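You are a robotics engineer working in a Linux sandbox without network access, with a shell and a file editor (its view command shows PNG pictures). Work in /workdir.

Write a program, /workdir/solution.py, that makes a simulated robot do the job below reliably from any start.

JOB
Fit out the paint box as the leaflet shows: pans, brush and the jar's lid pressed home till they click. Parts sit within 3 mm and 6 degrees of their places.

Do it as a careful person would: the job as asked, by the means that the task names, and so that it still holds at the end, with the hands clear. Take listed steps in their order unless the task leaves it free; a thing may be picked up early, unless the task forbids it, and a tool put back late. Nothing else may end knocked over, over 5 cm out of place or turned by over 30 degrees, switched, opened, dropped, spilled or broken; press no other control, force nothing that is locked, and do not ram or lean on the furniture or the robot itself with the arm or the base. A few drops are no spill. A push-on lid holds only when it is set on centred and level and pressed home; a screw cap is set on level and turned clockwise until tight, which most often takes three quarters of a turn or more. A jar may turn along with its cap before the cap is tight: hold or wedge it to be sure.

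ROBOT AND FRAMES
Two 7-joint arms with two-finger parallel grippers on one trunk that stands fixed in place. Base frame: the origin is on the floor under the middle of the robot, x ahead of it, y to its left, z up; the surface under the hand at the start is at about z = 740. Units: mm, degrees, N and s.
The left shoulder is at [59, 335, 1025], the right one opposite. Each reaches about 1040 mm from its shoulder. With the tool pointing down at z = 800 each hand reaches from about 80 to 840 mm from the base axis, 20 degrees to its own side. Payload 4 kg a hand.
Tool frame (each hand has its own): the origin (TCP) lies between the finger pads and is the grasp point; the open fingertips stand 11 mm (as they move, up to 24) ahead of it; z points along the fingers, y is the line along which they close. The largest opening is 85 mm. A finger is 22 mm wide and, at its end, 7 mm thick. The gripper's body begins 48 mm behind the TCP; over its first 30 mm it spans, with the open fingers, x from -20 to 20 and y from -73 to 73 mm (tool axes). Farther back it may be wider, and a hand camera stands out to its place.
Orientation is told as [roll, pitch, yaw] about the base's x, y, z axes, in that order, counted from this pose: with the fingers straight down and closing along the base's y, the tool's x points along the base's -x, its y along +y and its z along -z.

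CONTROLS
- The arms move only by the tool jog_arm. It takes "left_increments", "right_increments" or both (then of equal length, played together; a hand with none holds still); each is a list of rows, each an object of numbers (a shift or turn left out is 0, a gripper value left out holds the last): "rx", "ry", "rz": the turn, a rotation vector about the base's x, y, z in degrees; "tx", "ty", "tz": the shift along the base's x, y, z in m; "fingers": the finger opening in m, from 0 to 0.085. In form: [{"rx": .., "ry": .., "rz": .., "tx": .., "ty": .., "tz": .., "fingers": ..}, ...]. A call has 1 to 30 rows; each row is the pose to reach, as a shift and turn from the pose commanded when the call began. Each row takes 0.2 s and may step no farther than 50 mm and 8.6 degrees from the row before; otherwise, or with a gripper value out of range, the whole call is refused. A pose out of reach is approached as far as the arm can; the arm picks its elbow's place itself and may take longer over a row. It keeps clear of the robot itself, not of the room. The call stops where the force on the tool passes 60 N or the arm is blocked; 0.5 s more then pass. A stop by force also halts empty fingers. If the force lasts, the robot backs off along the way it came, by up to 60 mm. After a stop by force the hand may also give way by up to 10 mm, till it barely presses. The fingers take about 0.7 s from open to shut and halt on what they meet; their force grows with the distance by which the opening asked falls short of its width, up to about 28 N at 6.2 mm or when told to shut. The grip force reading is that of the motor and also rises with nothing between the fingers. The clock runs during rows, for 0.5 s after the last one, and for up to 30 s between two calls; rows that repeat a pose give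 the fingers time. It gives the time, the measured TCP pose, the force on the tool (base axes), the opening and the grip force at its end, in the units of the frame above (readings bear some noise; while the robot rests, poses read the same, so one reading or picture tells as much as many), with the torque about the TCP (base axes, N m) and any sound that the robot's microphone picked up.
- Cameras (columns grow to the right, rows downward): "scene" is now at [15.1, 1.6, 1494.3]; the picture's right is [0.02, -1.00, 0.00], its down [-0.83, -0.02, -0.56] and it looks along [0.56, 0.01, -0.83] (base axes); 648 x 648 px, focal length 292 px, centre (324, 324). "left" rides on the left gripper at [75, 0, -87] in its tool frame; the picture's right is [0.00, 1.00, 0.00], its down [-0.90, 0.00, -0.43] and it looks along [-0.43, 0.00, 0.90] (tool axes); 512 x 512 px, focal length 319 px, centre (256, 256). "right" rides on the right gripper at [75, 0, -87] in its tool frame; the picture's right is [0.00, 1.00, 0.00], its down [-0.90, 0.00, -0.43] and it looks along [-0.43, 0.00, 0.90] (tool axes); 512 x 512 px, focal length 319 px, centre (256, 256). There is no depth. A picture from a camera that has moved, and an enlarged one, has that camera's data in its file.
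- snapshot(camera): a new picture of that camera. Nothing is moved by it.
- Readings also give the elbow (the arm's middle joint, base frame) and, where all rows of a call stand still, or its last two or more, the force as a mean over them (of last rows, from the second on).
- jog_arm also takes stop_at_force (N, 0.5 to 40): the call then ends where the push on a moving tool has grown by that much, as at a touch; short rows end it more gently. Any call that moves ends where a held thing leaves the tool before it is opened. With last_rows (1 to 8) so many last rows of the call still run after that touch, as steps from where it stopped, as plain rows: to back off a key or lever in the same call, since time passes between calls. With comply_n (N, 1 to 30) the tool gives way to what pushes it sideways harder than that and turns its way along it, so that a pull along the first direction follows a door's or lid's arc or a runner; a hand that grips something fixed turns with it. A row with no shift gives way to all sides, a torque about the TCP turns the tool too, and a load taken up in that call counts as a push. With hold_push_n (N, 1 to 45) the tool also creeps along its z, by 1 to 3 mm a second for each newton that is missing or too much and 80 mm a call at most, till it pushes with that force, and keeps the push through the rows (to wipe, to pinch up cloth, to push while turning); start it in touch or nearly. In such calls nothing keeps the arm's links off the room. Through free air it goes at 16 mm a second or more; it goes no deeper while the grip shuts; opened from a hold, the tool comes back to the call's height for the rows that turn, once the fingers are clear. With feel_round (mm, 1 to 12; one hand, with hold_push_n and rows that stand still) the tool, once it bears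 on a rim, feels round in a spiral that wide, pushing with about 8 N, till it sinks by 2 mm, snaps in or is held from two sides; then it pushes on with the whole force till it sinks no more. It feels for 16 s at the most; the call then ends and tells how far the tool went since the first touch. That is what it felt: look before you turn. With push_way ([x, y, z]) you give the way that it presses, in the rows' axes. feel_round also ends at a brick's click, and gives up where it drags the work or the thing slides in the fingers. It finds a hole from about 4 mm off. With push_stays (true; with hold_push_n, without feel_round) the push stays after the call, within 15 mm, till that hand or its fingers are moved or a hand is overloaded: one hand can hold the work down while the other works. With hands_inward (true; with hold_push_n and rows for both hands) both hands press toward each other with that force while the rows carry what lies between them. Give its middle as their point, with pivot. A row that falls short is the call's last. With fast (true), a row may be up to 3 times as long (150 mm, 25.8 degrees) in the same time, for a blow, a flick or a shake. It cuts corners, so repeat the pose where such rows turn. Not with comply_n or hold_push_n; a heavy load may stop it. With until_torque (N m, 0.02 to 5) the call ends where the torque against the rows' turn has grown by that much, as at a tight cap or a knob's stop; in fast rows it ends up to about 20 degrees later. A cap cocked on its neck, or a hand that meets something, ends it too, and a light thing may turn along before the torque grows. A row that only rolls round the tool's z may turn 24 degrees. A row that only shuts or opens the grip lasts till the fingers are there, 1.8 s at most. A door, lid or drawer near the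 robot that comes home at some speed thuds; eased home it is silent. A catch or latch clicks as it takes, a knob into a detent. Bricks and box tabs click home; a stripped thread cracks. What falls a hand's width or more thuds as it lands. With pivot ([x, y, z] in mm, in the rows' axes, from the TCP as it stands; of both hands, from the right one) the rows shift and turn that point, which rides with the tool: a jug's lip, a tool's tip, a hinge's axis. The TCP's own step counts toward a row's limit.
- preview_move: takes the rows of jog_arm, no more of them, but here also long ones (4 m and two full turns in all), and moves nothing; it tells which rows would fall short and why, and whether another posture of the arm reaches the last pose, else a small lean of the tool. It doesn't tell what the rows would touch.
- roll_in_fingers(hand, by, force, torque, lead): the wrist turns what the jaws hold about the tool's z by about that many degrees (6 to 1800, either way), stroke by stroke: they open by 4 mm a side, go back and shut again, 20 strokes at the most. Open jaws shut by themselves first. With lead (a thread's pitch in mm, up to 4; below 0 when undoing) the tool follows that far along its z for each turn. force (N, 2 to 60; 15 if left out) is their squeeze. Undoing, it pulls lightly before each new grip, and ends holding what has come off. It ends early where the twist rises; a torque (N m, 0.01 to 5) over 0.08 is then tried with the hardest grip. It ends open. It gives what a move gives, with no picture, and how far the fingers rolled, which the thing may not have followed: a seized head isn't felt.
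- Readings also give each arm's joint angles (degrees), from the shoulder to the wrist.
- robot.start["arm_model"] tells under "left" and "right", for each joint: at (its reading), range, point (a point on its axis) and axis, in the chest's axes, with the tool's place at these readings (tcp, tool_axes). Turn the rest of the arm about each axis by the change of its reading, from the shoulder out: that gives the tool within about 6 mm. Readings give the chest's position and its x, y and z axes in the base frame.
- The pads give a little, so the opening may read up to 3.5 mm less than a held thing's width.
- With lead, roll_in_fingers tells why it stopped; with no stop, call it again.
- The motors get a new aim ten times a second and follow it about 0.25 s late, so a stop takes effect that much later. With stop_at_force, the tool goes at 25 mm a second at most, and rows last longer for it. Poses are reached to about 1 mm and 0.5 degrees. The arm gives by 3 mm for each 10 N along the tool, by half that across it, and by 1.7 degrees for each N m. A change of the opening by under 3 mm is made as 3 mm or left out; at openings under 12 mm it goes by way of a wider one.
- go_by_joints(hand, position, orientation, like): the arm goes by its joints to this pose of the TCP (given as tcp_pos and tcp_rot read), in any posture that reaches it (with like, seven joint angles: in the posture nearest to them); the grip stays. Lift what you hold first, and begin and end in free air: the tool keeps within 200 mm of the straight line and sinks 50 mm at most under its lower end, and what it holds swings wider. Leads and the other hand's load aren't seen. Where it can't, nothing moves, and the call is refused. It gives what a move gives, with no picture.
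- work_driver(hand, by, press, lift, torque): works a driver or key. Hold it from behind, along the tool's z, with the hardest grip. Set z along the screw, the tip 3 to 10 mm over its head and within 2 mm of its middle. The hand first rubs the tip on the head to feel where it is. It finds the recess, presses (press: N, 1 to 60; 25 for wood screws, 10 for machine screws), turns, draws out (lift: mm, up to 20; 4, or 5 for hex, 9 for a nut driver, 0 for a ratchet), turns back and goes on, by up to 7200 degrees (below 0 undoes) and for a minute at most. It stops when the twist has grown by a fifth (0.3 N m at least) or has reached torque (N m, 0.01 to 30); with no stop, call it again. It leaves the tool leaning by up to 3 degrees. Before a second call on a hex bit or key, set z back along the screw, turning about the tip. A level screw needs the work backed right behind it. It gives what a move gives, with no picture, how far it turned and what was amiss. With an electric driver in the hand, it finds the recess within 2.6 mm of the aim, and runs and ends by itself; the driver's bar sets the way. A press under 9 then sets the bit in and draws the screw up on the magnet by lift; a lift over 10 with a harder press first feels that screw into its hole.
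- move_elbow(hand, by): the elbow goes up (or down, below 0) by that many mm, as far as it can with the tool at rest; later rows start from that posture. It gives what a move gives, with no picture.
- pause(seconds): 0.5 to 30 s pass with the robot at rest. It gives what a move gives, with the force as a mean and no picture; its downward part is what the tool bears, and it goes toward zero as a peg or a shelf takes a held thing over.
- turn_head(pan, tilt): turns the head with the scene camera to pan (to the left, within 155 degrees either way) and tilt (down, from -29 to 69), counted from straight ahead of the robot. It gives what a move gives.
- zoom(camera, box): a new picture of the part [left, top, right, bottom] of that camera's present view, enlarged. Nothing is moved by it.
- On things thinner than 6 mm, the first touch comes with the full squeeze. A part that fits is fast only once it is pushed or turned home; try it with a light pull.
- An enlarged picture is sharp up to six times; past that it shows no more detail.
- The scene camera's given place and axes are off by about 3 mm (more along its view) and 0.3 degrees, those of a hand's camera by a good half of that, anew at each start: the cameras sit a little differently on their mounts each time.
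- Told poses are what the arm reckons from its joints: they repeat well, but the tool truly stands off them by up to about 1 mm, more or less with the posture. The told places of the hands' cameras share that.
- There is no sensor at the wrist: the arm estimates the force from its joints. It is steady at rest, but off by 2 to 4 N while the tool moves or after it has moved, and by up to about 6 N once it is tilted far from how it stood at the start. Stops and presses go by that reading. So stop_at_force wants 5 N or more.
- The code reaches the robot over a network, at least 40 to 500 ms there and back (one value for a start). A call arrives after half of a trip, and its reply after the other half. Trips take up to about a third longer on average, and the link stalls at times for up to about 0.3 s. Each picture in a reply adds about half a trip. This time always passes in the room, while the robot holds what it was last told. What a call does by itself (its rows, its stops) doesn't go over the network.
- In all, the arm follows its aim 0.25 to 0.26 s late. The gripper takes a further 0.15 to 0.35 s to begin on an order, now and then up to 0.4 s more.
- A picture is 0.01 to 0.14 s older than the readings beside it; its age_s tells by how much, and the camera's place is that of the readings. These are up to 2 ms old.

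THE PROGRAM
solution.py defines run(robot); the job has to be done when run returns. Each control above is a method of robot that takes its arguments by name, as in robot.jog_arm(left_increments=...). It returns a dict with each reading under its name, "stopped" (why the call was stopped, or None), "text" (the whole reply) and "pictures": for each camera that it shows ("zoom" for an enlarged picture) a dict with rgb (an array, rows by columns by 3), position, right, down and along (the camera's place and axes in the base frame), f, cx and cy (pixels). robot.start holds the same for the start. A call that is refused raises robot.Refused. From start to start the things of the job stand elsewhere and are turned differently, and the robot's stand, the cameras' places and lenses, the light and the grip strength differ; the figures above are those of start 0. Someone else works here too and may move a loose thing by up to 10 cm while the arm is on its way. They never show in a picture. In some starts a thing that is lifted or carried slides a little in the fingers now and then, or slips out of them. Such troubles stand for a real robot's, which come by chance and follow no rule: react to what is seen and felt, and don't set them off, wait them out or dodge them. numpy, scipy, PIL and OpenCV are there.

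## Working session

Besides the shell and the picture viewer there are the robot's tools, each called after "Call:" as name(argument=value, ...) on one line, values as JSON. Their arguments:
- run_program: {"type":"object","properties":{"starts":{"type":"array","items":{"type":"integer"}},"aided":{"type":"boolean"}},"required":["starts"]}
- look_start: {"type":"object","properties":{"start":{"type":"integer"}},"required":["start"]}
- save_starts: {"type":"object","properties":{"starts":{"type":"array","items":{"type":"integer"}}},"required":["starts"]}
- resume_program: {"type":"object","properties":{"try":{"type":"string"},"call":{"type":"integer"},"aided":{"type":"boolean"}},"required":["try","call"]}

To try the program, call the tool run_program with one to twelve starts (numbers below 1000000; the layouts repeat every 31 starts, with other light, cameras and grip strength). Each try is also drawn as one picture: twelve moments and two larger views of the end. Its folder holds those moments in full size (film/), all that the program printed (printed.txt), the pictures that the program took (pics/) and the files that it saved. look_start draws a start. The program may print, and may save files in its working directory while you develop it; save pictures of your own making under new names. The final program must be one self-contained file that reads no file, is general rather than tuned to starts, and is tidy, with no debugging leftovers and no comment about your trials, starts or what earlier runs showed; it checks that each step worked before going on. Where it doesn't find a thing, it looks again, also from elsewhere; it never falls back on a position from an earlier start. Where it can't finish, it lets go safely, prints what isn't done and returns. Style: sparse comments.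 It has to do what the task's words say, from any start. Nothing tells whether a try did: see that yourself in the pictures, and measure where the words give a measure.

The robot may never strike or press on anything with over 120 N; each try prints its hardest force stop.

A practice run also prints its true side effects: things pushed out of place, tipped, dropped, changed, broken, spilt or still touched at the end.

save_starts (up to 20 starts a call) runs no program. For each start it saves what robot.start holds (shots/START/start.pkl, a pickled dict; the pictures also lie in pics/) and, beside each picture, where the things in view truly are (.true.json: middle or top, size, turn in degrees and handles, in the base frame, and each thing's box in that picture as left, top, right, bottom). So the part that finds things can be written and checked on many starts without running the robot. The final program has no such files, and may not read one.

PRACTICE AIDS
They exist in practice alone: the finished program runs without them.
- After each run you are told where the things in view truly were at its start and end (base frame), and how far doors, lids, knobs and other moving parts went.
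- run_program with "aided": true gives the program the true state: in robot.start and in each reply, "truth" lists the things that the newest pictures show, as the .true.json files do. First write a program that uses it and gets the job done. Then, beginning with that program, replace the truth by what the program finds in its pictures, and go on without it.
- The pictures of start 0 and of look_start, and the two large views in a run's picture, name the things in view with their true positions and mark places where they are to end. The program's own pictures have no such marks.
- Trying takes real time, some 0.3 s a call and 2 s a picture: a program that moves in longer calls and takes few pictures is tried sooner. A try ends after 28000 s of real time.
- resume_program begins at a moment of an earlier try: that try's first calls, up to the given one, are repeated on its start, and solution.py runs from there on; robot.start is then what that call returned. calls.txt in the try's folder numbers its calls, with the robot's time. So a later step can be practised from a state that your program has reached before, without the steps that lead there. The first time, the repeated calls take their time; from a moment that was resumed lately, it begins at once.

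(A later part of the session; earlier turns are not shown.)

```bash
cd /workdir; cat src/c_*.py src/d_*.py
```

```text
# ---------------------------------------------------------------- the things of the job

# The box's frame: origin under its middle, x towards the row of cells, y to the first cell.
BOARD_Z, TABLE_Z = 746.0, 740.0
FLOOR = 4.0
CELLS = [(42.1, (3.5 - i) * 32.8) for i in range(8)]
JAR_POCKET, DISH_POCKET = (-25.5, -94.3), (-15.5, 61.6)
CLIPS = [(-56.0, 6.0), (-56.0, 70.0)]


def box_model():
    edges, solids = [], [cuboid((-72, 72), (-138, 138), (0, FLOOR))]

    def wall(xs, ys, top, sides, bright=1):
        solid = cuboid(xs, ys, (0, top))
        solids.append(solid)
        low, high = np.array(solid.low), np.array(solid.high)
        across = int(np.argmin((high - low)[:2]))
        inset = 2 * np.eye(3)[1 - across]
        for side in sides:
            a, b = low + inset, high - inset
            a[across] = b[across] = (high if side > 0 else low)[across]
            out = side * np.eye(3)[across]
            edges.append(edge((*a[:2], top), (*b[:2], top), UP if bright > 0 else -out, -bright * out, gap=4))
            edges.append(edge((*a[:2], 5), (*b[:2], 5), out, out, gap=4))

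    for x, y in CELLS:
        wall((x - 26.9, x - 22.94), (y - 14.5, y + 14.5), 10, (-1, 1))
        wall((x + 22.94, x + 26.9), (y - 14.5, y + 14.5), 10, (-1,))
    for i in range(9):
        y = (i - 4) * 32.8
        wall((19.2, 65), (y - 1.93, y + 1.93), 10, (1,) if i == 0 else (-1,) if i == 8 else (-1, 1))
    for (x, y), hx, hy, top in ((JAR_POCKET, 21.35, 21.35, 14.3), (DISH_POCKET, 24.5, 60.3, 10.1)):
        for s in (-1, 1):
            wall((x - hx, x + hx), (y + s * hy, y + s * (hy + 2.9)), top, (-1, 1))
            for t in (-1, 1):
                wall((x + t * hx, x + t * (hx + 2.9)), (y + s * 12, y + s * (hy + 2.9)), top, (-1, 1))
    wall((-72, -68.8), (-135, 135), 8.2, (1,), -1)
    for s in (-1, 1):
        wall((-68, 14), (s * 134.9, s * 138), 8.2, (-s,), -1)
    solids += [cuboid((x - 6, x + 6), (y - 3, y + 3), (0, 14)) for x, y in CLIPS]
    return np.concatenate(edges), solids


BOX_EDGES, BOX_SOLIDS = box_model()
BOARD = cuboid((-180, 140), (-380, 380), (-6, 0))
BOX_LEDGE = cuboid((-76, 76), (-142, 142), (0, 4.3))
CORNER_STOPS = [cuboid((56 * s, 83 * s), (122 * t, 149 * t), (0, 6)) for s in (-1, 1) for t in (-1, 1)]
BRUSH_RESTS = [cuboid((-116, -96), (y - 5, y + 5), (0, 13)) for y in (-228, -292)]

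# The leaflet's frame: origin amid the row of pans in its view from above, on the leaning sheet.
SWATCH_PITCH, SWATCH_HEIGHT = 14.6, 55.5
LEAFLET = Solid(turn(y=28.8), (-3, -78, -65), (40, 348, 243))
SHEET = apply(LEAFLET.pose, [(0, -75, -62), (0, 345, -62), (0, 345, 240), (0, -75, 240)])
LEAFLET_EDGES = np.concatenate([edge(a, b, (-1, 0, 1), SHEET.mean(0) - (a + b) / 2, BLUE, 10)
                                for a, b in zip(SHEET, np.roll(SHEET, 1, 0))])


@dataclass(eq=False)
class Kind:
    """A sort of part. Its origin is on top of the gripped body; in the box the fingers close along its x."""
    edges: np.ndarray
    solids: list
    patch: tuple  # half sizes of the face that it is spotted by, and the gap to the background
    search: np.ndarray  # twists tried on a rough pose
    sigma: tuple  # how far a fit may stray from it
    height: float  # of the origin over the foot
    symmetry: float  # the least turn that leaves it alike
    widths: tuple  # along x and, if it can be held so, along y
    dip: float  # how far under the origin the fingertips go
    sink: float  # from first meeting its place to home
    clicks: bool
    core: tuple = ()  # solids that hide its own edges
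    skews: tuple = (0,)  # how far out of square the pads may meet its sides, to gain reach
    quarters: int = 0  # turns about its x that bring a tipped part upright
    body: np.ndarray = None  # points on a tipped part


def brush_edges():
    rows = [edge((-1.2, 80, 0), (1.2, 80, 0), UP, (0, -1, 0), PAINT, 0.3)]
    profile = [(79, 1.7), (60, 2.75), (50, 3.1), (40, 3.3), (20, 3.4), (-38, 3.4)]
    for s in (-1, 1):
        rows += [edge((s * r0, y0, 0), (s * r1, y1, 0), UP, (-s, 0, 0), PAINT, 3)
                 for (y0, r0), (y1, r1) in zip(profile, profile[1:])]
        rows.append(edge((s * 3.2, -42, 0), (s * 3.1, -60, 0), UP, (-s, 0, 0), BLUE, 3))
    rows.append(edge((-1.5, -40, 3.2), (1.5, -40, 3.2), UP, (0, 1, 0), PAINT, 0.35))
    rows.append(edge((-1.5, -61.7, 2.9), (1.5, -61.7, 2.9), UP, (0, 1, 0), BLUE, 0.35))
    return np.concatenate(rows)


PAN = Kind(
    edges=np.concatenate([outline(21.2, 12.72, 0, 1, 1, PAINT), outline(20.95, 12.47, -0.97, -1, 1, PAINT),
                          outline(22.5, 13.97, -0.05, -1, 1, BLUE, gap=2), outline(22.4, 13.9, 0, 1, 1, gap=2),
                          outline(21.3, 12.73, -14, 1, gap=3)]),
    solids=[cuboid((-22.5, 22.5), (-14, 14), (-14, 0))], patch=(19, 10.5, 4),
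    search=grid((6, 1), (6, 1), (6, 6), 0, 0, (12, 3)), sigma=(9, 9, 6, 10, 10, 12),
    height=14, symmetry=180, widths=(45, 28), dip=7, sink=6, clicks=True)
BRUSH = Kind(
    edges=brush_edges(), solids=[cuboid((-3.5, 3.5), (-80, 80), (-3.5, 3.5))], patch=(2.5, 55, 3),
    search=grid((4, 0.7), (10, 1), (6, 3), 0, 0, (4, 0.5)), sigma=(5, 8, 4, 1, 0.01, 5),
    height=3.5, symmetry=360, widths=(7,), dip=3.5, sink=6, clicks=True)
DISH = Kind(
    edges=np.concatenate([outline(23.95, 60, 0, -1, 1, BLUE, gap=3), outline(23.65, 59.7, 0, 1, 1, gap=3),
                          outline(23.65, 59.65, -16, 1, gap=4), *(ring(17.43, 0, y, count=36) for y in (-38, 0, 38))]),
    solids=[cuboid((-24, 24), (-60, 60), (-16, 0))], patch=(21, 56, 6),
    search=grid((7.5, 1.25), (7.5, 1.25), (6, 3), 0, 0, (4, 1)), sigma=(6, 6, 6, 5, 5, 5),
    height=16, symmetry=180, widths=(48,), dip=7.5, sink=6, clicks=False, skews=(0, 4, -4, 7, -7))
JAR = Kind(
    edges=np.concatenate([ring(11.96, 10.07, sign=-1), ring(14.1, 10.07, count=30), outline(21, 21, 0, -1, gap=2),
                          outline(20.4, 20.4, 0.27, 1, 1, gap=2), outline(20.6, 20.6, -28, 1, corner=5, gap=3)]),
    solids=[cuboid((-21, 21), (-21, 21), (-28, 0)), cuboid((-11, 11), (-11, 11), (0, 10))], patch=(17, 17, 20),
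    search=grid((12, 1.2), (12, 1.2), (6, 3), 0, 0, (9, 3)), sigma=(6, 6, 6, 4, 4, 8),
    height=28, symmetry=90, widths=(42,), dip=13, sink=10, clicks=False,
    core=(cuboid((-19, 19), (-19, 19), (-27, -1)), cuboid((-10, 10), (-10, 10), (-1, 9))))
LID = Kind(
    edges=np.concatenate([ring(18, -0.3, faces=-1, sign=1, tint=BLUE, count=80),
                          ring(18.05, 0.1, faces=1, sign=1, count=80), ring(17.95, -12.8, faces=1)]),
    solids=[cuboid((-x, x), (-y, y), (-12.8, 0)) for x, y in ((17.5, 9), (14, 14), (9, 17.5))], patch=(12, 12, 8),
    search=grid((7, 1), (7, 1), (6, 3), 0, 0, 0), sigma=(6, 6, 6, 10, 10, 0.01),
    height=12.8, symmetry=15, widths=(36,), dip=9, sink=7.5, clicks=True)
PAN_PAINT = ~PAN.edges[:, 4].any(1)
BRUSH_HUE, JAR_HUE = 358, 203


def tipped_pan(quarters, half_width, height):
    body = np.concatenate([rounded(22.5, 14.05, 7, 1.7), rounded(21.66, 13.1, -5.9, 1.7), rounded(21, 12.45, -6.85, 1.1)])
    return replace(PAN, edges=outline(22, half_width - 0.5, 0), patch=(19, half_width - 2, 12), height=height,
                   solids=[cuboid((-22.5, 22.5), (-half_width, half_width), (-height, 0))],
                   symmetry=360 // quarters, widths=(45, 2 * half_width), dip=min(height / 2, 12),
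                   quarters=quarters, body=apply(shift(z=-height / 2) @ turn(x=-90 * quarters), body))


PAN_ON_SIDE, PAN_UPSIDE_DOWN = tipped_pan(1, 7, 28), tipped_pan(2, 14, 14)  # on its side, the paint faces +y
PAN_LIES = PAN, PAN_ON_SIDE, PAN_UPSIDE_DOWN


@cache
def tinted(kind, hue):
    """A kind's edges, with those marked PAINT responding to a hue."""
    edges = kind.edges.copy()
    if hue is not None:
        colour = cv2.cvtColor(np.float32([[[hue, 1, 1]]]), cv2.COLOR_HSV2RGB)[0, 0]
        edges[~edges[:, 4].any(1), 4] = (colour - colour.mean()) / norm(colour - colour.mean())
    return edges


@dataclass(eq=False)
class Part:
    name: str
    kind: Kind
    home: np.ndarray  # in the box's frame
    hue: float = None
    pose: np.ndarray = None
    astray: bool = False  # it fell or got lost, and may have tipped over
    pressed: bool = False  # with the fingertips, since it was last held
    clicked: bool = False
    seated: bool = False

    @property
    def tipped(self):
        return self.kind.quarters > 0

    @property
    def white(self):
        return self.hue is None or self.tipped

    @property
    def edges(self):
        return tinted(self.kind, self.hue)

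    def solids(self, pose=None):
        pose = self.pose if pose is None else pose
        return [] if pose is None else [solid.moved(pose) for solid in self.kind.solids]


def parts_in_order(hues):
    pans = [Part(f"pan {i + 1}", PAN, shift(*cell, FLOOR + PAN.height), hue)
            for i, (cell, hue) in enumerate(zip(CELLS, hues))]
    return pans + [Part("brush", BRUSH, shift(*np.mean(CLIPS, axis=0), 11.7), BRUSH_HUE),
                   Part("mixing dish", DISH, shift(*DISH_POCKET, FLOOR + DISH.height)),
                   Part("jar", JAR, shift(*JAR_POCKET, FLOOR + JAR.height), JAR_HUE),
                   Part("lid", LID, shift(*JAR_POCKET, 47.3))]


# ---------------------------------------------------------------- finding things

class Plan:
    """A picture laid flat on the level plane through a point; what blockers hide is blank."""

    def __init__(self, view, middle, reach, blockers=(), step=2.0):
        self.step = step
        span = np.arange(-reach, reach, step)
        self.points = np.stack(np.meshgrid(span, span, [0.0], indexing="ij"), -1)[:, :, 0] + middle
        pixels = view.project(self.points)
        self.shown = view.inside(pixels)
        for solid in blockers:
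            self.shown[self.shown] = ~solid.hides(self.points[self.shown], view.eye, 1)
        if not self.shown.any():
            raise NotSeen("the place is out of view")
        self.rgb = view.sample(pixels)
        self.hue, self.saturation, _ = cv2.split(cv2.cvtColor(self.rgb, cv2.COLOR_RGB2HSV))

    def likeness(self, hue):
        if hue is None:
            light = np.log(self.rgb[..., 2] + 10)
            return np.where(self.shown, light, np.median(light[self.shown]))
        return self.shown * self.saturation * np.exp(-0.5 * (wrap(self.hue - hue) / 9) ** 2)

    def match(self, signal, groups, yaws, count=3):
        """The poses, best first, at which the first group of rectangles outshines each other group."""
        size = len(signal)

        def mean(image, x, y, hx, hy):
            blurred = cv2.blur(image, (2 * int(hy / self.step) + 1, 2 * int(hx / self.step) + 1))
            return np.roll(blurred, (-round(x / self.step), -round(y / self.step)), (0, 1))

        scores = []
        for yaw in yaws:
            m = cv2.getRotationMatrix2D((size / 2, size / 2), -float(yaw), 1)
            turned = cv2.warpAffine(np.float32(signal), m, (size, size), borderMode=cv2.BORDER_REPLICATE)
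            means = [sum(mean(turned, *rectangle) for rectangle in group) / len(group) for group in groups]
            scores.append(cv2.warpAffine(means[0] - np.max(means[1:], axis=0), m, (size, size),
                                         flags=cv2.WARP_INVERSE_MAP | cv2.INTER_LINEAR))
        return self.peaks(scores, yaws, count)

    def peaks(self, scores, yaws, count):
        best = np.max(scores, axis=0) * self.shown
        peaks = np.argwhere((best == ndimage.maximum_filter(best, round(40 / self.step))) & (best > 0.08))
        peaks = sorted(map(tuple, peaks), key=lambda p: -best[p])[:count]
        return [(shift(*self.points[p]) @ turn(z=yaws[np.argmax([s[p] for s in scores])]), best[p]) for p in peaks]

    def patches(self, hue, hx, hy, gap):
        sides = [[side] for s in (-1, 1) for side in ((s * (hx + gap + 3), 0, 3, hy), (0, s * (hy + gap + 3), hx, 3))]
        yaws = np.linspace(0, 180, round(max(hx, hy) ** 0.5 * 6), endpoint=False) if hx != hy else [0, 45]
        return self.match(self.likeness(hue), [[(0, 0, hx, hy)]] + sides, yaws)

    def outlines(self, edges, yaws):
        """The poses at which level edges run best along the picture's, however faint those are."""
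        dx, dy = np.gradient(ndimage.gaussian_filter(np.log(self.rgb.mean(2) + 10), 0.6))
        # Squared, a direction and its opposite are the same number.
        runs = -(dx + 1j * dy) ** 2 / (dx ** 2 + dy ** 2 + 0.01 ** 2) * self.shown
        scores = []
        for yaw in yaws:
            points, along = carried(edges, turn(z=yaw))[:, :2, :2].transpose(1, 0, 2)
            cells = np.round(points / self.step).astype(int)
            scores.append(sum((np.roll(runs, -cell, (0, 1)) * complex(a, -b) ** 2).real
                              for cell, (a, b) in zip(cells, along)) / len(edges))
        return self.peaks(scores, yaws, 2)


def fit_box(view, guess, blockers, reach, sigma=(5, 5, 5, 1, 1, 1), contents=()):
    edges = np.concatenate([BOX_EDGES] + [carried(part.edges[PAN_PAINT][::2], part.home)
                                          for part in contents if part.kind is PAN])
    solids = BOX_SOLIDS + [solid for part in contents for solid in part.solids(shift(z=-1) @ part.home)]
    steps = grid((reach, 1), (reach, 1), (min(reach // 3, 4) * 1.5, 1.5), 0, 0, (min(reach // 3, 3), 0.5))
    step, _ = EdgeScan(view, edges, guess, solids, blockers, reach + 8).search(steps)
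    pose, share = refine(view, edges, guess @ twist(step), sigma, solids, blockers, guess)
    if share < 0.35:
        raise NotSeen("the box doesn't show")
    return pose, share


def find_box(view, middle):
    fits = []
    for guess, _ in Plan(view, (*middle, BOARD_Z + 8), 600, step=4).patches(None, 62, 128, 8):
        for flip in (0, 180):
            with suppress(NotSeen):
                fits.append(fit_box(view, guess @ shift(z=-8) @ turn(z=flip), (), 12))
    if not fits:
        raise NotSeen("the box isn't found")
    return max(fits, key=lambda fit: fit[1])[0]


def white_of(view, box):
    """The colour of the box's bare floor, scaled to a mean of one."""
    pixels = view.project(apply(box, list(itertools.product(range(-55, 10, 8), range(-60, -8, 8), [FLOOR]))))
    if not view.inside(pixels).any():
        raise NotSeen("the box's floor is out of view")
    colour = np.median(view.sample(pixels[view.inside(pixels)][None])[0], axis=0)
    return colour / colour.mean()


def read_leaflet(view, box):
    """Finds the leaflet by the row of pans in its view from above; gives its pose and their hues."""
    middles = (3.5 - np.arange(8)) * SWATCH_PITCH
    groups = [[(0, y, 7, 4) for y in middles], [(0, y + SWATCH_PITCH / 2, 7, 1) for y in middles],
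              [(24, 0, 3, 55)], [(-24, 0, 3, 55)]]
    plan = Plan(view, (*apply(box, (190, 0, 0))[:2], TABLE_Z + SWATCH_HEIGHT), 400, step=1.4)
    for row, _ in plan.match(plan.saturation * plan.shown, groups, yaw_of(box) + np.arange(-12, 13, 2)):
        spots = apply(row, [[(x, y + dy, 0) for x in range(-6, 7, 2) for dy in (-2, 0, 2)] for y in middles])
        colours = np.median(view.sample(view.project(spots)), axis=1)
        hues, saturation, _ = cv2.cvtColor(colours[None], cv2.COLOR_RGB2HSV)[0].T
        if saturation.min() > 0.3 and np.sort(abs(wrap(hues - hues[:, None])))[:, 1].min() > 12:
            scan = EdgeScan(view, LEAFLET_EDGES, row, (), (), 60)
            step, _ = scan.search(grid((12, 2), (12, 2), 0, 0, 0, (9, 0.5)))
            pose, _ = refine(view, LEAFLET_EDGES, row @ twist(step), (9, 9, 3, 0.2, 1, 3), spans=(6, 3, 2))
            return pose, hues.tolist()
    raise NotSeen("the leaflet can't be read")


def coloured(view, pose, y, z):
    """Whether a picture shows a colour along the x of a pose, at this y and z."""
    colour = np.median(view.sample(view.project(apply(pose, [[(x, y, z) for x in range(-8, 9)]])))[0], axis=0)
    return np.ptp(colour) > 0.3 * colour.max()


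def fit_tipped(view, part, pose, blockers, sigma):
    kind, paint = part.kind, np.empty((0, 5, 3))
    if kind is PAN_ON_SIDE:
        pose = pose @ turn(z=180 * (apply(inv(pose), view.eye)[1] < 0))
        if coloured(view, pose, 6, -14):
            paint = carried(tinted(PAN, part.hue)[PAN_PAINT], shift(0, 7, -14) @ turn(x=-90))
        else:
            pose = pose @ turn(z=180)
    edges = paint if len(paint) else silhouette(view, pose, kind.body)
    pose = pose @ twist(EdgeScan(view, edges, pose, (), blockers, 16).search(kind.search)[0])
    pose, _ = refine(view, edges, pose, sigma, (), blockers, spans=(2.5, 1.5, 1))
    edges = np.concatenate([paint, silhouette(view, pose, kind.body)])
    pose, share = refine(view, edges, pose, sigma, (), blockers, spans=(0.4, 0.4, 0.3))
    body = apply(pose, kind.body)
    if (coloured(view, pose, 0, 0) or not view.inside(view.project(body)).all()
            or not TABLE_Z - 4 < body[:, 2].min() < BOARD_Z + 24 or tilt_of(pose) > 45):
        raise NotSeen("that is no tipped pan")
    return pose, share if len(paint) else share ** 2  # a bare silhouette is easily mistaken


def fit_part(view, part, guess, blockers, sigma):
    """Fits a lying part's pose near a guess; gives it and the share of its edges that were found."""
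    kind, edges = part.kind, part.edges
    if part.tipped:
        return fit_tipped(view, part, guess, blockers, sigma)
    pose = guess @ twist(EdgeScan(view, edges, guess, kind.core, blockers, 16).search(kind.search)[0])
    if kind is PAN:
        pose, _ = refine(view, edges[PAN_PAINT], pose, sigma, (), blockers, spans=(4, 2.5, 1.5, 1))
        return refine(view, edges, pose, sigma, (), blockers, guess, spans=(0.8, 0.5, 0.4, 0.3))
    return refine(view, edges, pose, sigma, kind.core, blockers, guess, spans=(2.5, 1.5, 1.0, 0.6, 0.4, 0.3))


def best_fit(view, part, guesses, blockers, sigma):
    fits = []
    for guess in guesses:
        with suppress(NotSeen):
            fits.append(fit_part(view, part, guess, blockers, sigma))
            if fits[-1][1] > 0.85:
                return fits[-1]
    # Tilted till a side shows edge-on, a model lays two edges on one and scores too well.
    return max(fits, key=lambda fit: fit[1] - tilt_of(fit[0]) / 200, default=(None, 0.0))


def find_part(view, part, middle, reach, blockers):
    """Where a part lies, taken as level, and a score for that."""
    kind, found, tilt = part.kind, [], 5 if part.hue is None else 1
    plan = Plan(view, (*middle, BOARD_Z + (9 if kind is BRUSH else kind.height - 1)), reach, blockers)
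    for spot, score in plan.patches(None if part.white else part.hue, *kind.patch):
        if kind is BRUSH:
            guesses = [spot @ turn(z=a) @ shift(y=-y) for y in (10, 25) for a in (0, 180)]
        else:
            guesses = [spot @ turn(z=a) for a in (range(0, 90, 18) if kind is JAR else [0])]
        pose, share = best_fit(view, part, guesses, blockers, np.minimum(kind.sigma, (20, 20, 1, tilt, tilt, 20)))
        if pose is not None:
            found.append((score * (share ** 2 if part.hue is None else (1 + share) / 2), level(pose)))
    score, pose = max(found, key=lambda item: item[0], default=(0, None))
    if score < 0.17:
        raise NotSeen(f"{part.name} isn't seen")
    return pose, score


def fit_closely(view, part, rough, blockers):
    """A part's pose in all six freedoms, from an enlarged picture."""
    if part.kind is BRUSH:  # taken as level, since its pitch hardly shows
        rough, lies = level(rough), [turn(), shift(y=40) @ turn(z=180)]
    else:
        lies = [turn()] + [turn(z=a) @ turn(x=13) @ turn(z=-a) for a in range(0, 360, 60)]
    ray = view.eye - rough[:3, 3]
    guesses = [shift(*(rise * ray / ray[2])) @ rough @ lie for lie in lies for rise in (0, 12, 24, 36)]
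    return best_fit(view, part, guesses, blockers, part.kind.sigma)


def find_outline(view, part, middle, reach, blockers):
    """Where a part lies on or among things of its own colour."""
    kind, spots = part.kind, []
    top = kind.edges[abs(kind.edges[:, 0, 2]) < 1]
    yaws = [0] if kind is LID else np.arange(0, 180, 4)
    for rise in (2, 10, 18, 34):
        plan = Plan(view, (*middle, BOARD_Z + kind.height + rise), reach, blockers, 1.5)
        spots += plan.outlines(top[::max(1, len(top) // 60)], yaws)
    for spot, score in sorted(spots, key=lambda item: -item[1]):
        if score > 0.5 and (fit := fit_closely(view, part, spot, blockers))[1] > 0.72:
            return fit[0]
    raise NotSeen(f"{part.name} isn't seen")


def fit_held(view, part, hand, load, blockers):
    """A held part's pose in the hand. It can only slide and swivel between the pads."""
    edges = carried(part.edges, load)
    core = [solid.moved(load) for solid in part.kind.core]
    best, merit = None, 0.45
    for swivel in (0, -12, 12, -24, 24):
        with suppress(NotSeen):
            guess = hand @ shift(z=-15) @ turn(y=swivel) @ shift(z=15)
            scan = EdgeScan(view, edges, guess, core, blockers, 16)
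            pose = guess @ twist(scan.search(grid((8, 0.8), (0.8, 0.8), (6, 1), 0, (6, 2), (1, 1)))[0])
            pose, share = refine(view, edges, pose, (5, 0.7, 5, 1, 4, 1), core, blockers, hand)
            share -= abs(untwist(inv(hand) @ pose)[4]) / 120
            if share > merit:
                best, merit = pose, share
        if merit > 0.8:
            break
    if best is None:
        raise NotSeen(f"{part.name} doesn't show in the hand")
    return inv(hand) @ best @ load, merit


def mount_from(sightings):
    """A hand camera's mounting error and the box's pose, from (view, the box as fitted in it)."""
    def misfit(v):
        box = shift(v[6], v[7], BOARD_Z) @ turn(z=v[8])
        errors = [untwist(inv(box) @ view.told @ twist(v[:6]) @ inv(view.pose) @ seen) for view, seen in sightings]
        return np.r_[np.ravel(np.divide(errors, (0.4, 0.4, 0.4, 0.1, 0.1, 0.1))), v[:6] / (1.5, 1.5, 2, 0.2, 0.2, 0.2)]

    first = sightings[0][1]
    v = least_squares(misfit, np.r_[np.zeros(6), first[:2, 3], yaw_of(first)]).x
    if abs(misfit(v)).max() > 5:
        raise NotSeen("the views of the box disagree")
    return twist(v[:6]), shift(v[6], v[7], BOARD_Z) @ turn(z=v[8])
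```

```bash
cd /workdir; cat src/e_*.py; sed -n 1,300p src/f_*.py
```

```text
# ---------------------------------------------------------------- the robot

# A hand's frame: origin at the TCP, z back along the fingers, y the way they close, the camera towards -x.
UPPER_ARM, FOREARM, WRIST = 420.8, 314.4, 309.5
REACH = 724.0
PAD = 11.0
HAND_CAMERA = cuboid((-92, -45), (-24, 24), (72, 115))


def fingertip(opening):
    return 11 + 57.15 * (math.sqrt(1 - (opening / 114.3 - 0.0932) ** 2) - 0.7598)


def hand_solids(opening):
    tip, half = -fingertip(opening), opening / 2
    solids = [cuboid((-20, 20), (-73, 73), (48, 78)), cuboid((-45, 45), (-50, 50), (78, 200))]
    for s in (-1, 1):
        solids += [cuboid((-PAD, PAD), (s * half, s * (half + 8)), (tip, tip + 20)),
                   cuboid((-7, 7), (s * half, s * (half + 12)), (tip + 9.5, tip + 20)),
                   cuboid((-14, 14), (s * half, s * (half + 17)), (tip + 20, tip + 38)),
                   cuboid((-20, 20), (s * half, s * (half + 31)), (tip + 38, 48))]
    return solids


@cache
def hand_points(opening):
    return np.concatenate([solid.skin(5 if solid.low[2] < -5 else 20) for solid in hand_solids(opening) + [HAND_CAMERA]])


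@dataclass
class Grip:
    pose: np.ndarray  # of the hand in the part's frame
    width: float
    cost: float = 0.0
    fits_box: bool = False


@cache
def grips(kind, depth=1.0, aside=0.0):
    """The ways to hold a kind of part, with the hand leaning about the line along which it closes.

    depth is the share of the usual dip, aside the share of the way from the part's middle to its end.
    """
    found, dip = [], depth * kind.dip
    for across, width in enumerate(kind.widths):
        for yaw, lean in itertools.product(range(0, 360, np.clip(kind.symmetry, 30, 180)), range(-32, 33, 4)):
            slope = math.tan(math.radians(abs(lean)))
            if dip < 9 * slope:
                continue
            # The patch where pad and part overlap is centred on the point of the grip.
            length = min(2 * PAD, dip / (slope + 1e-9))
            rest = dip - length * slope
            side, corner = math.copysign(1, lean), length * (dip + 2 * rest) / (3 * (dip + rest))
            along = turn(z=90 * (1 - across)) @ shift(aside * kind.solids[0].high[1 - across])
            pose = (along @ turn(z=yaw) @ shift(side * corner, 0, -dip) @ turn(y=lean)
                    @ shift(-side * PAD, 0, fingertip(width)))
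            for skew in kind.skews:
                upper_tip = shift(-np.sign(skew) * width / 2, 0, -dip)
                found.append(Grip(upper_tip @ turn(y=skew) @ inv(upper_tip) @ pose, width,
                                  abs(lean) / 2 + 1.5 * abs(skew), not across and not skew and abs(lean) <= 20))
    return found


def rolling_hand(half_width, half_height, grip_width):
    """The hand, about a block's middle, that can roll it a quarter turn about x with its fingertips off the ground."""
    tips = shift(0, max(9.8 - half_width, -7), max(9.8 - half_height, -7))
    return tips @ turn(z=90) @ turn(y=45) @ shift(z=fingertip(grip_width))


class Link:
    """The robot's controls and its newest readings."""

    def __init__(self, robot):
        self.robot, self.readings = robot, dict(robot.start)
        self.latched = False  # the part in work was heard to click home
        self.loosened = False  # another one was heard to come loose

    def call(self, control, **arguments):
        try:
            reply = getattr(self.robot, control)(**arguments)
        except self.robot.Refused as why:
            raise Trouble(f"{control} was refused: {why}") from None
        self.readings.update(reply)
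        heard = str(reply.get("heard"))
        self.loosened |= "pop" in heard and not self.latched
        self.latched = "snap" in heard or "click" in heard or (self.latched and "pop" not in heard)
        return reply


class Camera:
    def __init__(self, link, name):
        self.link, self.name, self.mount, self.white = link, name, np.eye(4), 1.0
        self.whole = View(link.robot.start["pictures"][name])

    def snapshot(self):
        self.whole = View(self.link.call("snapshot", camera=self.name)["pictures"][self.name], self.mount, self.white)
        return self.whole

    def zoom(self, points):
        """An enlarged picture that holds these points, as they would show in the last whole one."""
        pixels, full = self.whole.project(points), len(self.whole.rgb)
        size = int(np.clip(np.ptp(pixels, axis=0).max(), full / 5, full))
        left, top = (int(u) for u in ((pixels.min(0) + pixels.max(0) - size) / 2).clip(0, full - size))
        reply = self.link.call("zoom", camera=self.name, box=[left, top, left + size, top + size])
        return View(reply["pictures"]["zoom"], self.mount, self.white)


class Arm:
    def __init__(self, link, side):
        self.link, self.side, self.sign = link, side, 1 if side == "left" else -1
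        self.shoulder = np.add(link.readings["chest position"], (59, self.sign * 335, 0))
        self.rest = shift(420, self.sign * 500, 950) @ turn(z=self.sign * 90)
        self.camera = Camera(link, side)
        self.lens = inv(self.pose) @ self.camera.whole.told
        self.held, self.load = None, None  # the part in the fingers and its pose in the hand

    def reading(self, name):
        return self.link.readings[f"{self.side}_{name}"]

    @property
    def pose(self):
        pose = shift(*self.reading("tcp_pos"))
        pose[:3, :3] = Rotation.from_euler("xyz", self.reading("tcp_rot"), degrees=True).as_matrix()
        return pose

    def solids(self):
        return [solid.moved(self.pose) for solid in hand_solids(self.reading("opening") + 2)]

    def zoom(self, points):
        return self.camera.zoom(apply(self.camera.whole.told @ inv(self.pose @ self.lens), points))

    def yaw(self, pose):
        """A pose's yaw, counted the way round that the last joint can turn."""
        return self.sign * ((self.sign * yaw_of(pose) + 40) % 360 - 40)

    def strain(self, pose, reach=REACH):
        """How near the arm is to its limits at a pose; infinite beyond them."""
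        wrist = pose[:3, 3] + WRIST * pose[:3, 2] - self.shoulder
        length = norm(wrist)
        roll = self.sign * (self.yaw(pose) - math.degrees(math.atan2(wrist[1], wrist[0])))
        bend = math.acos(np.clip((length ** 2 + FOREARM ** 2 - UPPER_ARM ** 2) / (2 * length * FOREARM), -1, 1))
        pitch = math.degrees(math.acos(-pose[:3, 2] @ wrist / length) - bend)
        if not (300 < length < reach and 15 < roll < 260 and pitch < 110 and pose[2, 2] > 0.7):
            return math.inf
        return max(0, length - 700) / 4 + max(0, abs(roll - 135) - 80) / 8

    def aimed(self, point, yaw, height):
        """A pose over a point, leaning towards the shoulder as far as it must to reach."""
        way = point[:2] - self.shoulder[:2]
        axis = np.array([way[1], -way[0]]) / norm(way)
        for lean in range(0, 44, 4):
            pose = shift(*point) @ turn(*(lean * axis)) @ turn(z=yaw) @ shift(z=height)
            if self.strain(pose, REACH - 10) < math.inf:
                return pose
        raise Trouble(f"the {self.side} hand can't look there")

    def between(self, start, goal, step):
        """Poses from start to goal, at most step mm and 7 degrees apart."""
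        a, b = (np.r_[untwist(p @ turn(z=-self.yaw(p))), self.yaw(p)] for p in (start, goal))
        count = math.ceil(max(norm((b - a)[:3]) / step, (norm((b - a)[3:6]) + abs(b[6] - a[6])) / 7, 1))
        return [twist(v[:6]) @ turn(z=v[6]) for v in np.linspace(a, b, count + 1)[1:]]

    def jog(self, poses, opening=None, **options):
        start, rows = self.pose, []
        for pose in poses:
            step = np.r_[(pose - start)[:3, 3] / 1000, untwist(pose @ inv(start))[3:]]
            rows.append(dict(zip(("tx", "ty", "tz", "rx", "ry", "rz"), step.tolist())))
            if opening is not None:
                rows[-1]["fingers"] = opening / 1000
        reply = self.link.call("jog_arm", **{f"{self.side}_increments": rows}, **options)
        if self.held and (self.reading("opening") < min(self.held.kind.widths) - 4.5
                          or "left the tool" in str(reply["stopped"])):
            self.held.pose, self.held.astray, self.held = self.pose @ self.load, True, None
            raise Trouble("the part slipped out of the fingers")
        return reply["stopped"]

    def move(self, *goals, opening=None):
        """Goes through free air by way of these poses."""
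        poses = []
        for start, goal in zip((self.pose, *goals), goals):
            poses += self.between(start, goal, 35) + [goal]
        for first in range(0, len(poses) - 1, 22):
            some = poses[:-1][first:first + 22]
            stopped = self.jog(some, opening)
            if stopped or norm((self.pose - some[-1])[:3, 3]) > 12:
                raise Trouble(f"the {self.side} arm didn't get there ({stopped or 'out of reach'})")

    def feel(self, goal, force, step=1.5):
        """Goes towards a pose till the push has grown by force; tells whether it met something."""
        step = max(step, norm((goal - self.pose)[:3, 3]) / 28)
        if self.jog(self.between(self.pose, goal, step), stop_at_force=force):
            return True
        short = (self.pose - goal)[:3, 3]
        if norm(short) > 2:
            self.jog([shift(*short) @ self.pose])  # rows count from the aim, so this eases the push
        return norm(short) > 2

    def fingers(self, opening):
        self.jog([self.pose], opening)

    def straighten(self):
        """Takes the resting pose, in the posture that the reach checks assume."""
        self.link.call("go_by_joints", hand=self.side, position=self.rest[:3, 3].tolist(),
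                       orientation=[0, 0, self.sign * 90], like=[-40, 20, -20, 103, 8, 59, 107])


# ---------------------------------------------------------------- the job

TABLE = cuboid((-1000, 2000), (-2000, 2000), (0, TABLE_Z))
STANDOFF = 45.0


def alike(kind, pose):
    """The poses in which a part looks as it does in this one."""
    return [pose @ turn(z=a) for a in np.arange(0, 360, kind.symmetry)]


def around(pose, kind, margin):
    more = np.array([margin, margin, 2])
    return np.concatenate([Solid(pose, solid.low - more, solid.high + more).skin(500) for solid in kind.solids])


@dataclass
class Pick:
    arm: Arm
    grip: Grip
    opening: float
    spot: np.ndarray = None  # where the part is set down to be taken anew; None if it goes straight home


class Job:
    def __init__(self, robot):
        self.link = Link(robot)
        self.arms = [Arm(self.link, "left"), Arm(self.link, "right")]
        self.scene = Camera(self.link, "scene")
        self.berth = None  # where the box stands, give or take its play
        self.box, self.leaflet, self.parts = None, None, []
        self.balks = 0  # how often the fingers were stopped above the part in work

    # ------------------------------------------------------------ what stands where

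    def fixtures(self):
        solids = BOX_SOLIDS + [BOX_LEDGE] + CORNER_STOPS + BRUSH_RESTS
        return [solid.moved(self.berth) for solid in solids] + [LEAFLET.moved(self.leaflet)]

    def ground(self):
        return [TABLE.moved(shift(z=-3)), BOARD.moved(self.berth @ shift(z=-3))]

    def others(self, part):
        return [solid for other in self.parts if other is not part for solid in other.solids()]

    def neighbours(self, part):
        return [solid for other in self.parts if other is not part and other.seated for solid in other.solids()]

    def obstacles(self, part):
        return self.ground() + self.fixtures() + self.others(part)

    def blockers(self, part):
        """What may hide a part, or pass for it."""
        solids = [LEAFLET.moved(self.leaflet)] + [solid for arm in self.arms for solid in arm.solids()]
        if part.kind is LID or part.tipped:
            solids += [solid for other in self.parts if other.hue is None and other.name != part.name
                       for solid in other.solids()]
        return solids

    def miss(self, part, pose):
        """How far a pose is from the part's home, as a twist there."""
        home = self.box @ part.home
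        return min((untwist(inv(home) @ same) for same in alike(part.kind, pose)), key=lambda v: abs(v[5]))

    def in_place(self, part, proud):
        miss = self.miss(part, part.pose)
        return (not part.tipped and norm(miss[:2]) < 2.5 and -2.5 < miss[2] < proud
                and abs(miss[5]) < 4 and norm(miss[3:5]) < 5 + proud / 2)

    # ------------------------------------------------------------ moving about

    def travel(self, arm, goal, opening=None):
        """Goes to a pose by a clear way; a load stays low and goes round tall things, so that it can't fall far."""
        points = hand_points(5 * math.ceil(max(opening or 0, arm.reading("opening")) / 5))
        if arm.held:
            points = np.concatenate([points] + [solid.skin(6) for solid in arm.held.solids(arm.load)])
        solids, start = self.obstacles(arm.held), arm.pose

        def raised(pose, height):
            return shift(z=max(0, BOARD_Z + height - apply(pose, points)[:, 2].min())) @ pose

        ways = itertools.product((0, 70, 120, 170), (28, 36, 45, 55, 70, 100, 140))
        for lane, height in sorted(ways, key=lambda way: way[1 if arm.held else 0]):
            route = [raised(start, height), raised(goal, height)]
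            if lane:
                route[1:1] = [shift(x=min(0, self.berth[0, 3] - lane - pose[0, 3])) @ pose for pose in route]
            poses = [pose for a, b in zip(route, route[1:]) for pose in arm.between(a, b, 10)]
            if all(arm.strain(pose, REACH + 14) < math.inf and clearance(apply(pose, points), solids, 9) > 8
                   for pose in poses):
                via = [pose for pose in route if norm(pose - start) > 1 and norm(pose - goal) > 1]
                arm.move(*via, goal, opening=opening)
                return
        raise Trouble(f"the {arm.side} hand finds no clear way")

    def park(self, arm):
        if norm((arm.pose - arm.rest)[:3, 3]) > 20:
            self.travel(arm, arm.rest, 85)

    def use(self, arm):
        self.park(self.arms[1 - self.arms.index(arm)])

    # ------------------------------------------------------------ looking

    def begin(self):
        for arm in self.arms:
            arm.straighten()
        for tilt in (48, 40, 56):
            with suppress(NotSeen):
                self.link.call("turn_head", pan=0, tilt=tilt)
                self.scene.snapshot()
                view = self.scene.zoom([(660, -380, BOARD_Z), (660, 380, BOARD_Z)])
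                self.box = find_box(view, (630, 0))
                self.scene.white = white_of(view, self.box)
                view = self.scene.zoom(apply(self.box, [(160, -290, 0), (160, 290, 0), (300, 0, 270)]))
                self.leaflet, hues = read_leaflet(view, self.box)
                break
        else:
            raise NotSeen("the box or its leaflet isn't found")
        rough = self.box
        self.berth = shift(*rough[:2, 3], BOARD_Z) @ turn(z=yaw_of(rough))
        for arm in self.arms:
            self.calibrate(arm)
        error, ray = (self.box - rough)[:3, 3], self.leaflet[:3, 3] - view.eye
        self.scene.mount = inv(view.told) @ shift(*error) @ view.told
        self.leaflet = shift(*(error - error[2] * ray / ray[2])) @ self.leaflet
        self.parts = parts_in_order(hues)
        self.survey()

    def calibrate(self, arm):
        """Finds the hand camera's mounting error and colour cast from views of the box."""
        self.use(arm)
        for yaws in ((30, 170), (60, 150), (45, 110, 180)):
            with suppress(NotSeen):
                sightings = []
                for yaw in yaws:
                    point = apply(self.box, (30 * math.cos(math.radians(yaw)), 50 * arm.sign, 0))
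                    self.travel(arm, arm.aimed(point, yaw * arm.sign, 120), 85)
                    view = arm.camera.snapshot()
                    seen, _ = fit_box(view, self.box, arm.solids(), 15)
                    sightings.append((view, fit_box(view, seen, arm.solids(), 4)[0]))
                white = white_of(*sightings[0])
                arm.camera.mount, self.box = mount_from(sightings)
                arm.camera.white, self.berth = white, self.box
                return
        raise NotSeen(f"the {arm.side} camera doesn't find the box")

    def spot(self, view, part, middle, reach):
        """Where a part shows by its colour; a white one doesn't show so in the white box."""
        box = [BOX_SOLIDS[0].moved(self.box @ shift(z=part.kind.height - 3))] if part.white else []
        return find_part(view, part, middle, reach, self.blockers(part) + box)

    def sightings(self, view, part, middle, reach, wary=False):
        """Copies of a part as it seems to lie in a picture, the likelier first."""
        kinds = PAN_LIES if part.astray and part.kind in PAN_LIES else [part.kind]
        trials = [replace(part, kind=kind) for kind in kinds]
        for trial in trials:
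            with suppress(NotSeen):
                yield replace(trial, pose=self.spot(view, trial, middle, reach)[0])
        for trial in trials:
            if trial.white and not (wary and trial.tipped):
                with suppress(NotSeen):
                    yield replace(trial, pose=find_outline(view, trial, middle, min(reach, 200), self.blockers(trial)))

    def survey(self):
        """Looks for all loose parts with the head camera."""
        for arm in self.arms:
            self.park(arm)
        views = [(self.scene.zoom([(630, y - 360, BOARD_Z), (630, y + 360, BOARD_Z)]), (630, y)) for y in (-290, 290)]
        for part in self.parts:
            if not part.seated:
                part.kind, found = PAN if part.tipped else part.kind, []
                for view, middle in views:
                    with suppress(NotSeen):
                        found.append(self.spot(view, part, middle, 450))
                part.pose = max(found, key=lambda item: item[1], default=[None])[0]

    def look_over(self, arm, part, point, yaw, height, wary):
        """Looks for a part from above a point, and notes the parts that lie near it."""
        self.use(arm)
        self.travel(arm, arm.aimed(point, yaw, height), 85 if part.astray else None)
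        view = arm.camera.snapshot()
        for seen in self.sightings(view, part, point[:2], 30 + height, wary):
            if seen.tipped:
                seen.pose, share = fit_closely(arm.zoom(around(seen.pose, seen.kind, 14)), seen, seen.pose, arm.solids())
            if not seen.tipped or share > 0.75:
                break
        else:
            raise NotSeen(f"{part.name} isn't seen")
        part.kind, part.pose = seen.kind, seen.pose
        for other in self.parts:
            if other is not part and not other.seated and other.pose is not None and apart(other.pose, part.pose) < 100:
                with suppress(NotSeen):
                    other.pose, _ = self.spot(view, other, other.pose[:2, 3], 100)

    def lookouts(self, part):
        """Where to look for a part: where it was last seen, where the head camera sees it, and then everywhere."""
        for again in (False, True):
            if again or part.pose is None:
                self.survey()
            if part.pose is None:
                break
            point, (arm, yaw) = part.pose[:3, 3], self.viewpoint(part)
            yield arm, point, yaw, 130
            yield arm, point, arm.sign * (60 if abs(yaw) > 110 else 150), 220
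        part.astray = True
        for arm, x, y in itertools.product(self.arms, (480, 700), (80, 300, 520)):
            yield arm, np.array([x, arm.sign * y, BOARD_Z]), arm.sign * 100, 220

    def locate(self, part):
        """Finds a part with a hand camera; gives that arm."""
        last = part.pose
        for wary in (not part.tipped, False):  # an empty cell has the outline of a tipped pan, so that counts last
            part.pose = last
            for arm, point, yaw, height in self.lookouts(part):
                with suppress(NotSeen):
                    self.look_over(arm, part, point, yaw, height, wary)
                    return arm
        raise Lost(f"{part.name} isn't found")

    def viewpoint(self, part):
        if not part.tipped and (pick := self.straight_home(part, part.pose, self.obstacles(part))):
            return pick.arm, pick.arm.yaw(part.pose @ pick.grip.pose)
        arm = self.arms[int(part.pose[1, 3] < 0)]
        return arm, arm.sign * 90

    def look_closely(self, arm, part):
        view, blockers = arm.zoom(around(part.pose, part.kind, 14)), arm.solids() + self.neighbours(part)
        fits = []
        for trial in itertools.chain([part], self.sightings(view, part, part.pose[:2, 3], 100)):
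            fits.append((*fit_closely(view, trial, trial.pose, blockers), trial.kind))
            if fits[-1][1] > 0.7:
                break
        pose, share, kind = max(fits, key=lambda fit: fit[1])
        if share < 0.6:
            raise NotSeen(f"{part.name} isn't where it was")
        part.kind, part.pose = kind, min(alike(kind, pose), key=lambda same: norm(same - part.pose))
        miss = self.miss(part, pose)
        if part.kind is BRUSH and abs(miss[0]) < 3 and abs(miss[1]) < 45 and miss[2] < 0 and abs(miss[5]) < 3:
            part.pose = self.box @ part.home @ shift(y=miss[1])  # its clips tell its height better than a picture
        part.clicked = self.link.latched and norm(miss[:2]) < 6
        down = self.in_place(part, 2) or (part.clicked and part.pressed)
        part.seated = down and (part.clicked or not part.kind.clicks)

    def look_at_load(self, arm):
        view = arm.zoom(around(arm.pose @ arm.load, arm.held.kind, 10))
        load, _ = fit_held(view, arm.held, arm.pose, arm.load, arm.solids())
        if norm(untwist(inv(arm.load) @ load) / (1, 1, 1.5, 2, 2, 2)) > 1.3:
            arm.load = load

    def look_at_box(self, arm):
        contents = [part for part in self.parts if part.seated]
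        blockers = arm.solids() + [solid for part in self.parts if not part.seated
                                   for solid in part.solids(arm.pose @ arm.load if part is arm.held else None)]
        with suppress(NotSeen):  # its stops hold it within about a millimetre
            self.box, _ = fit_box(arm.camera.snapshot(), self.berth, blockers, 3, (1.5, 1.5, 0.3, 0.1, 0.1, 0.3), contents)
        for part in contents:
            part.pose = self.box @ part.home

    def inspect(self):
        """Looks into the box with the head camera; what doesn't show at home no longer counts as seated."""
        for arm in self.arms:
            self.park(arm)
        view = self.scene.zoom(apply(self.berth, [(0, -160, 0), (0, 160, 0)]))
        contents = [part for part in self.parts if part.seated]
        box, _ = fit_box(view, self.berth, (), 6, (4, 4, 0.3, 0.1, 0.1, 0.5), contents)
        for part in reversed(contents):
            if part.kind is JAR and any(other.kind is LID and other.seated for other in contents):
                continue  # hidden by the lid that it bears
            pose, share = best_fit(view, part, [box @ part.home], self.neighbours(part), (3, 3, 0.5, 1, 1, 3))
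            part.seated = share > 0.5 and apart(pose, box @ part.home) < 3

    # ------------------------------------------------------------ choosing a grip

    def picks(self, pose, choices):
        """The grips that each arm can reach on a part at a pose, easiest first."""
        found = []
        for arm, grip in itertools.product(self.arms, choices):
            hand = pose @ grip.pose
            cost = arm.strain(hand) + arm.strain(hand @ shift(z=STANDOFF), REACH + 10) / 4 + grip.cost
            if cost < math.inf:
                cost += min(norm((hand @ shift(z=STANDOFF) - arm.pose)[:3] * (30, 30, 30, 1)) / 8, 4)
                found.append((cost + tilt_of(hand) / 8, arm, grip))
        return sorted(found, key=lambda item: item[0])

    def opening_for(self, hand, grip, solids):
        """The widest opening with which the fingers pass round a part, if there is one; narrower after balks."""
        for room, least in ((16, 2), (10, 2), (6, 0.7))[min(self.balks // 2, 2):]:
            points = hand_points(grip.width + room)
            if all(clearance(apply(hand @ shift(z=z), points), solids, 4) > least for z in (0, 15, 30)):
                return grip.width + room

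    def homeward(self, part, arm, load, reach=REACH + 8):
        """The easiest pose of the hand that puts a part home, and its cost."""
        hands = [home @ inv(load) for home in alike(part.kind, self.box @ part.home)]
        costs = [arm.strain(hand, reach) + abs(arm.yaw(hand) - arm.sign * 90) / 20 for hand in hands]
        return hands[int(np.argmin(costs))], min(costs)

    def straight_home(self, part, pose, solids):
```

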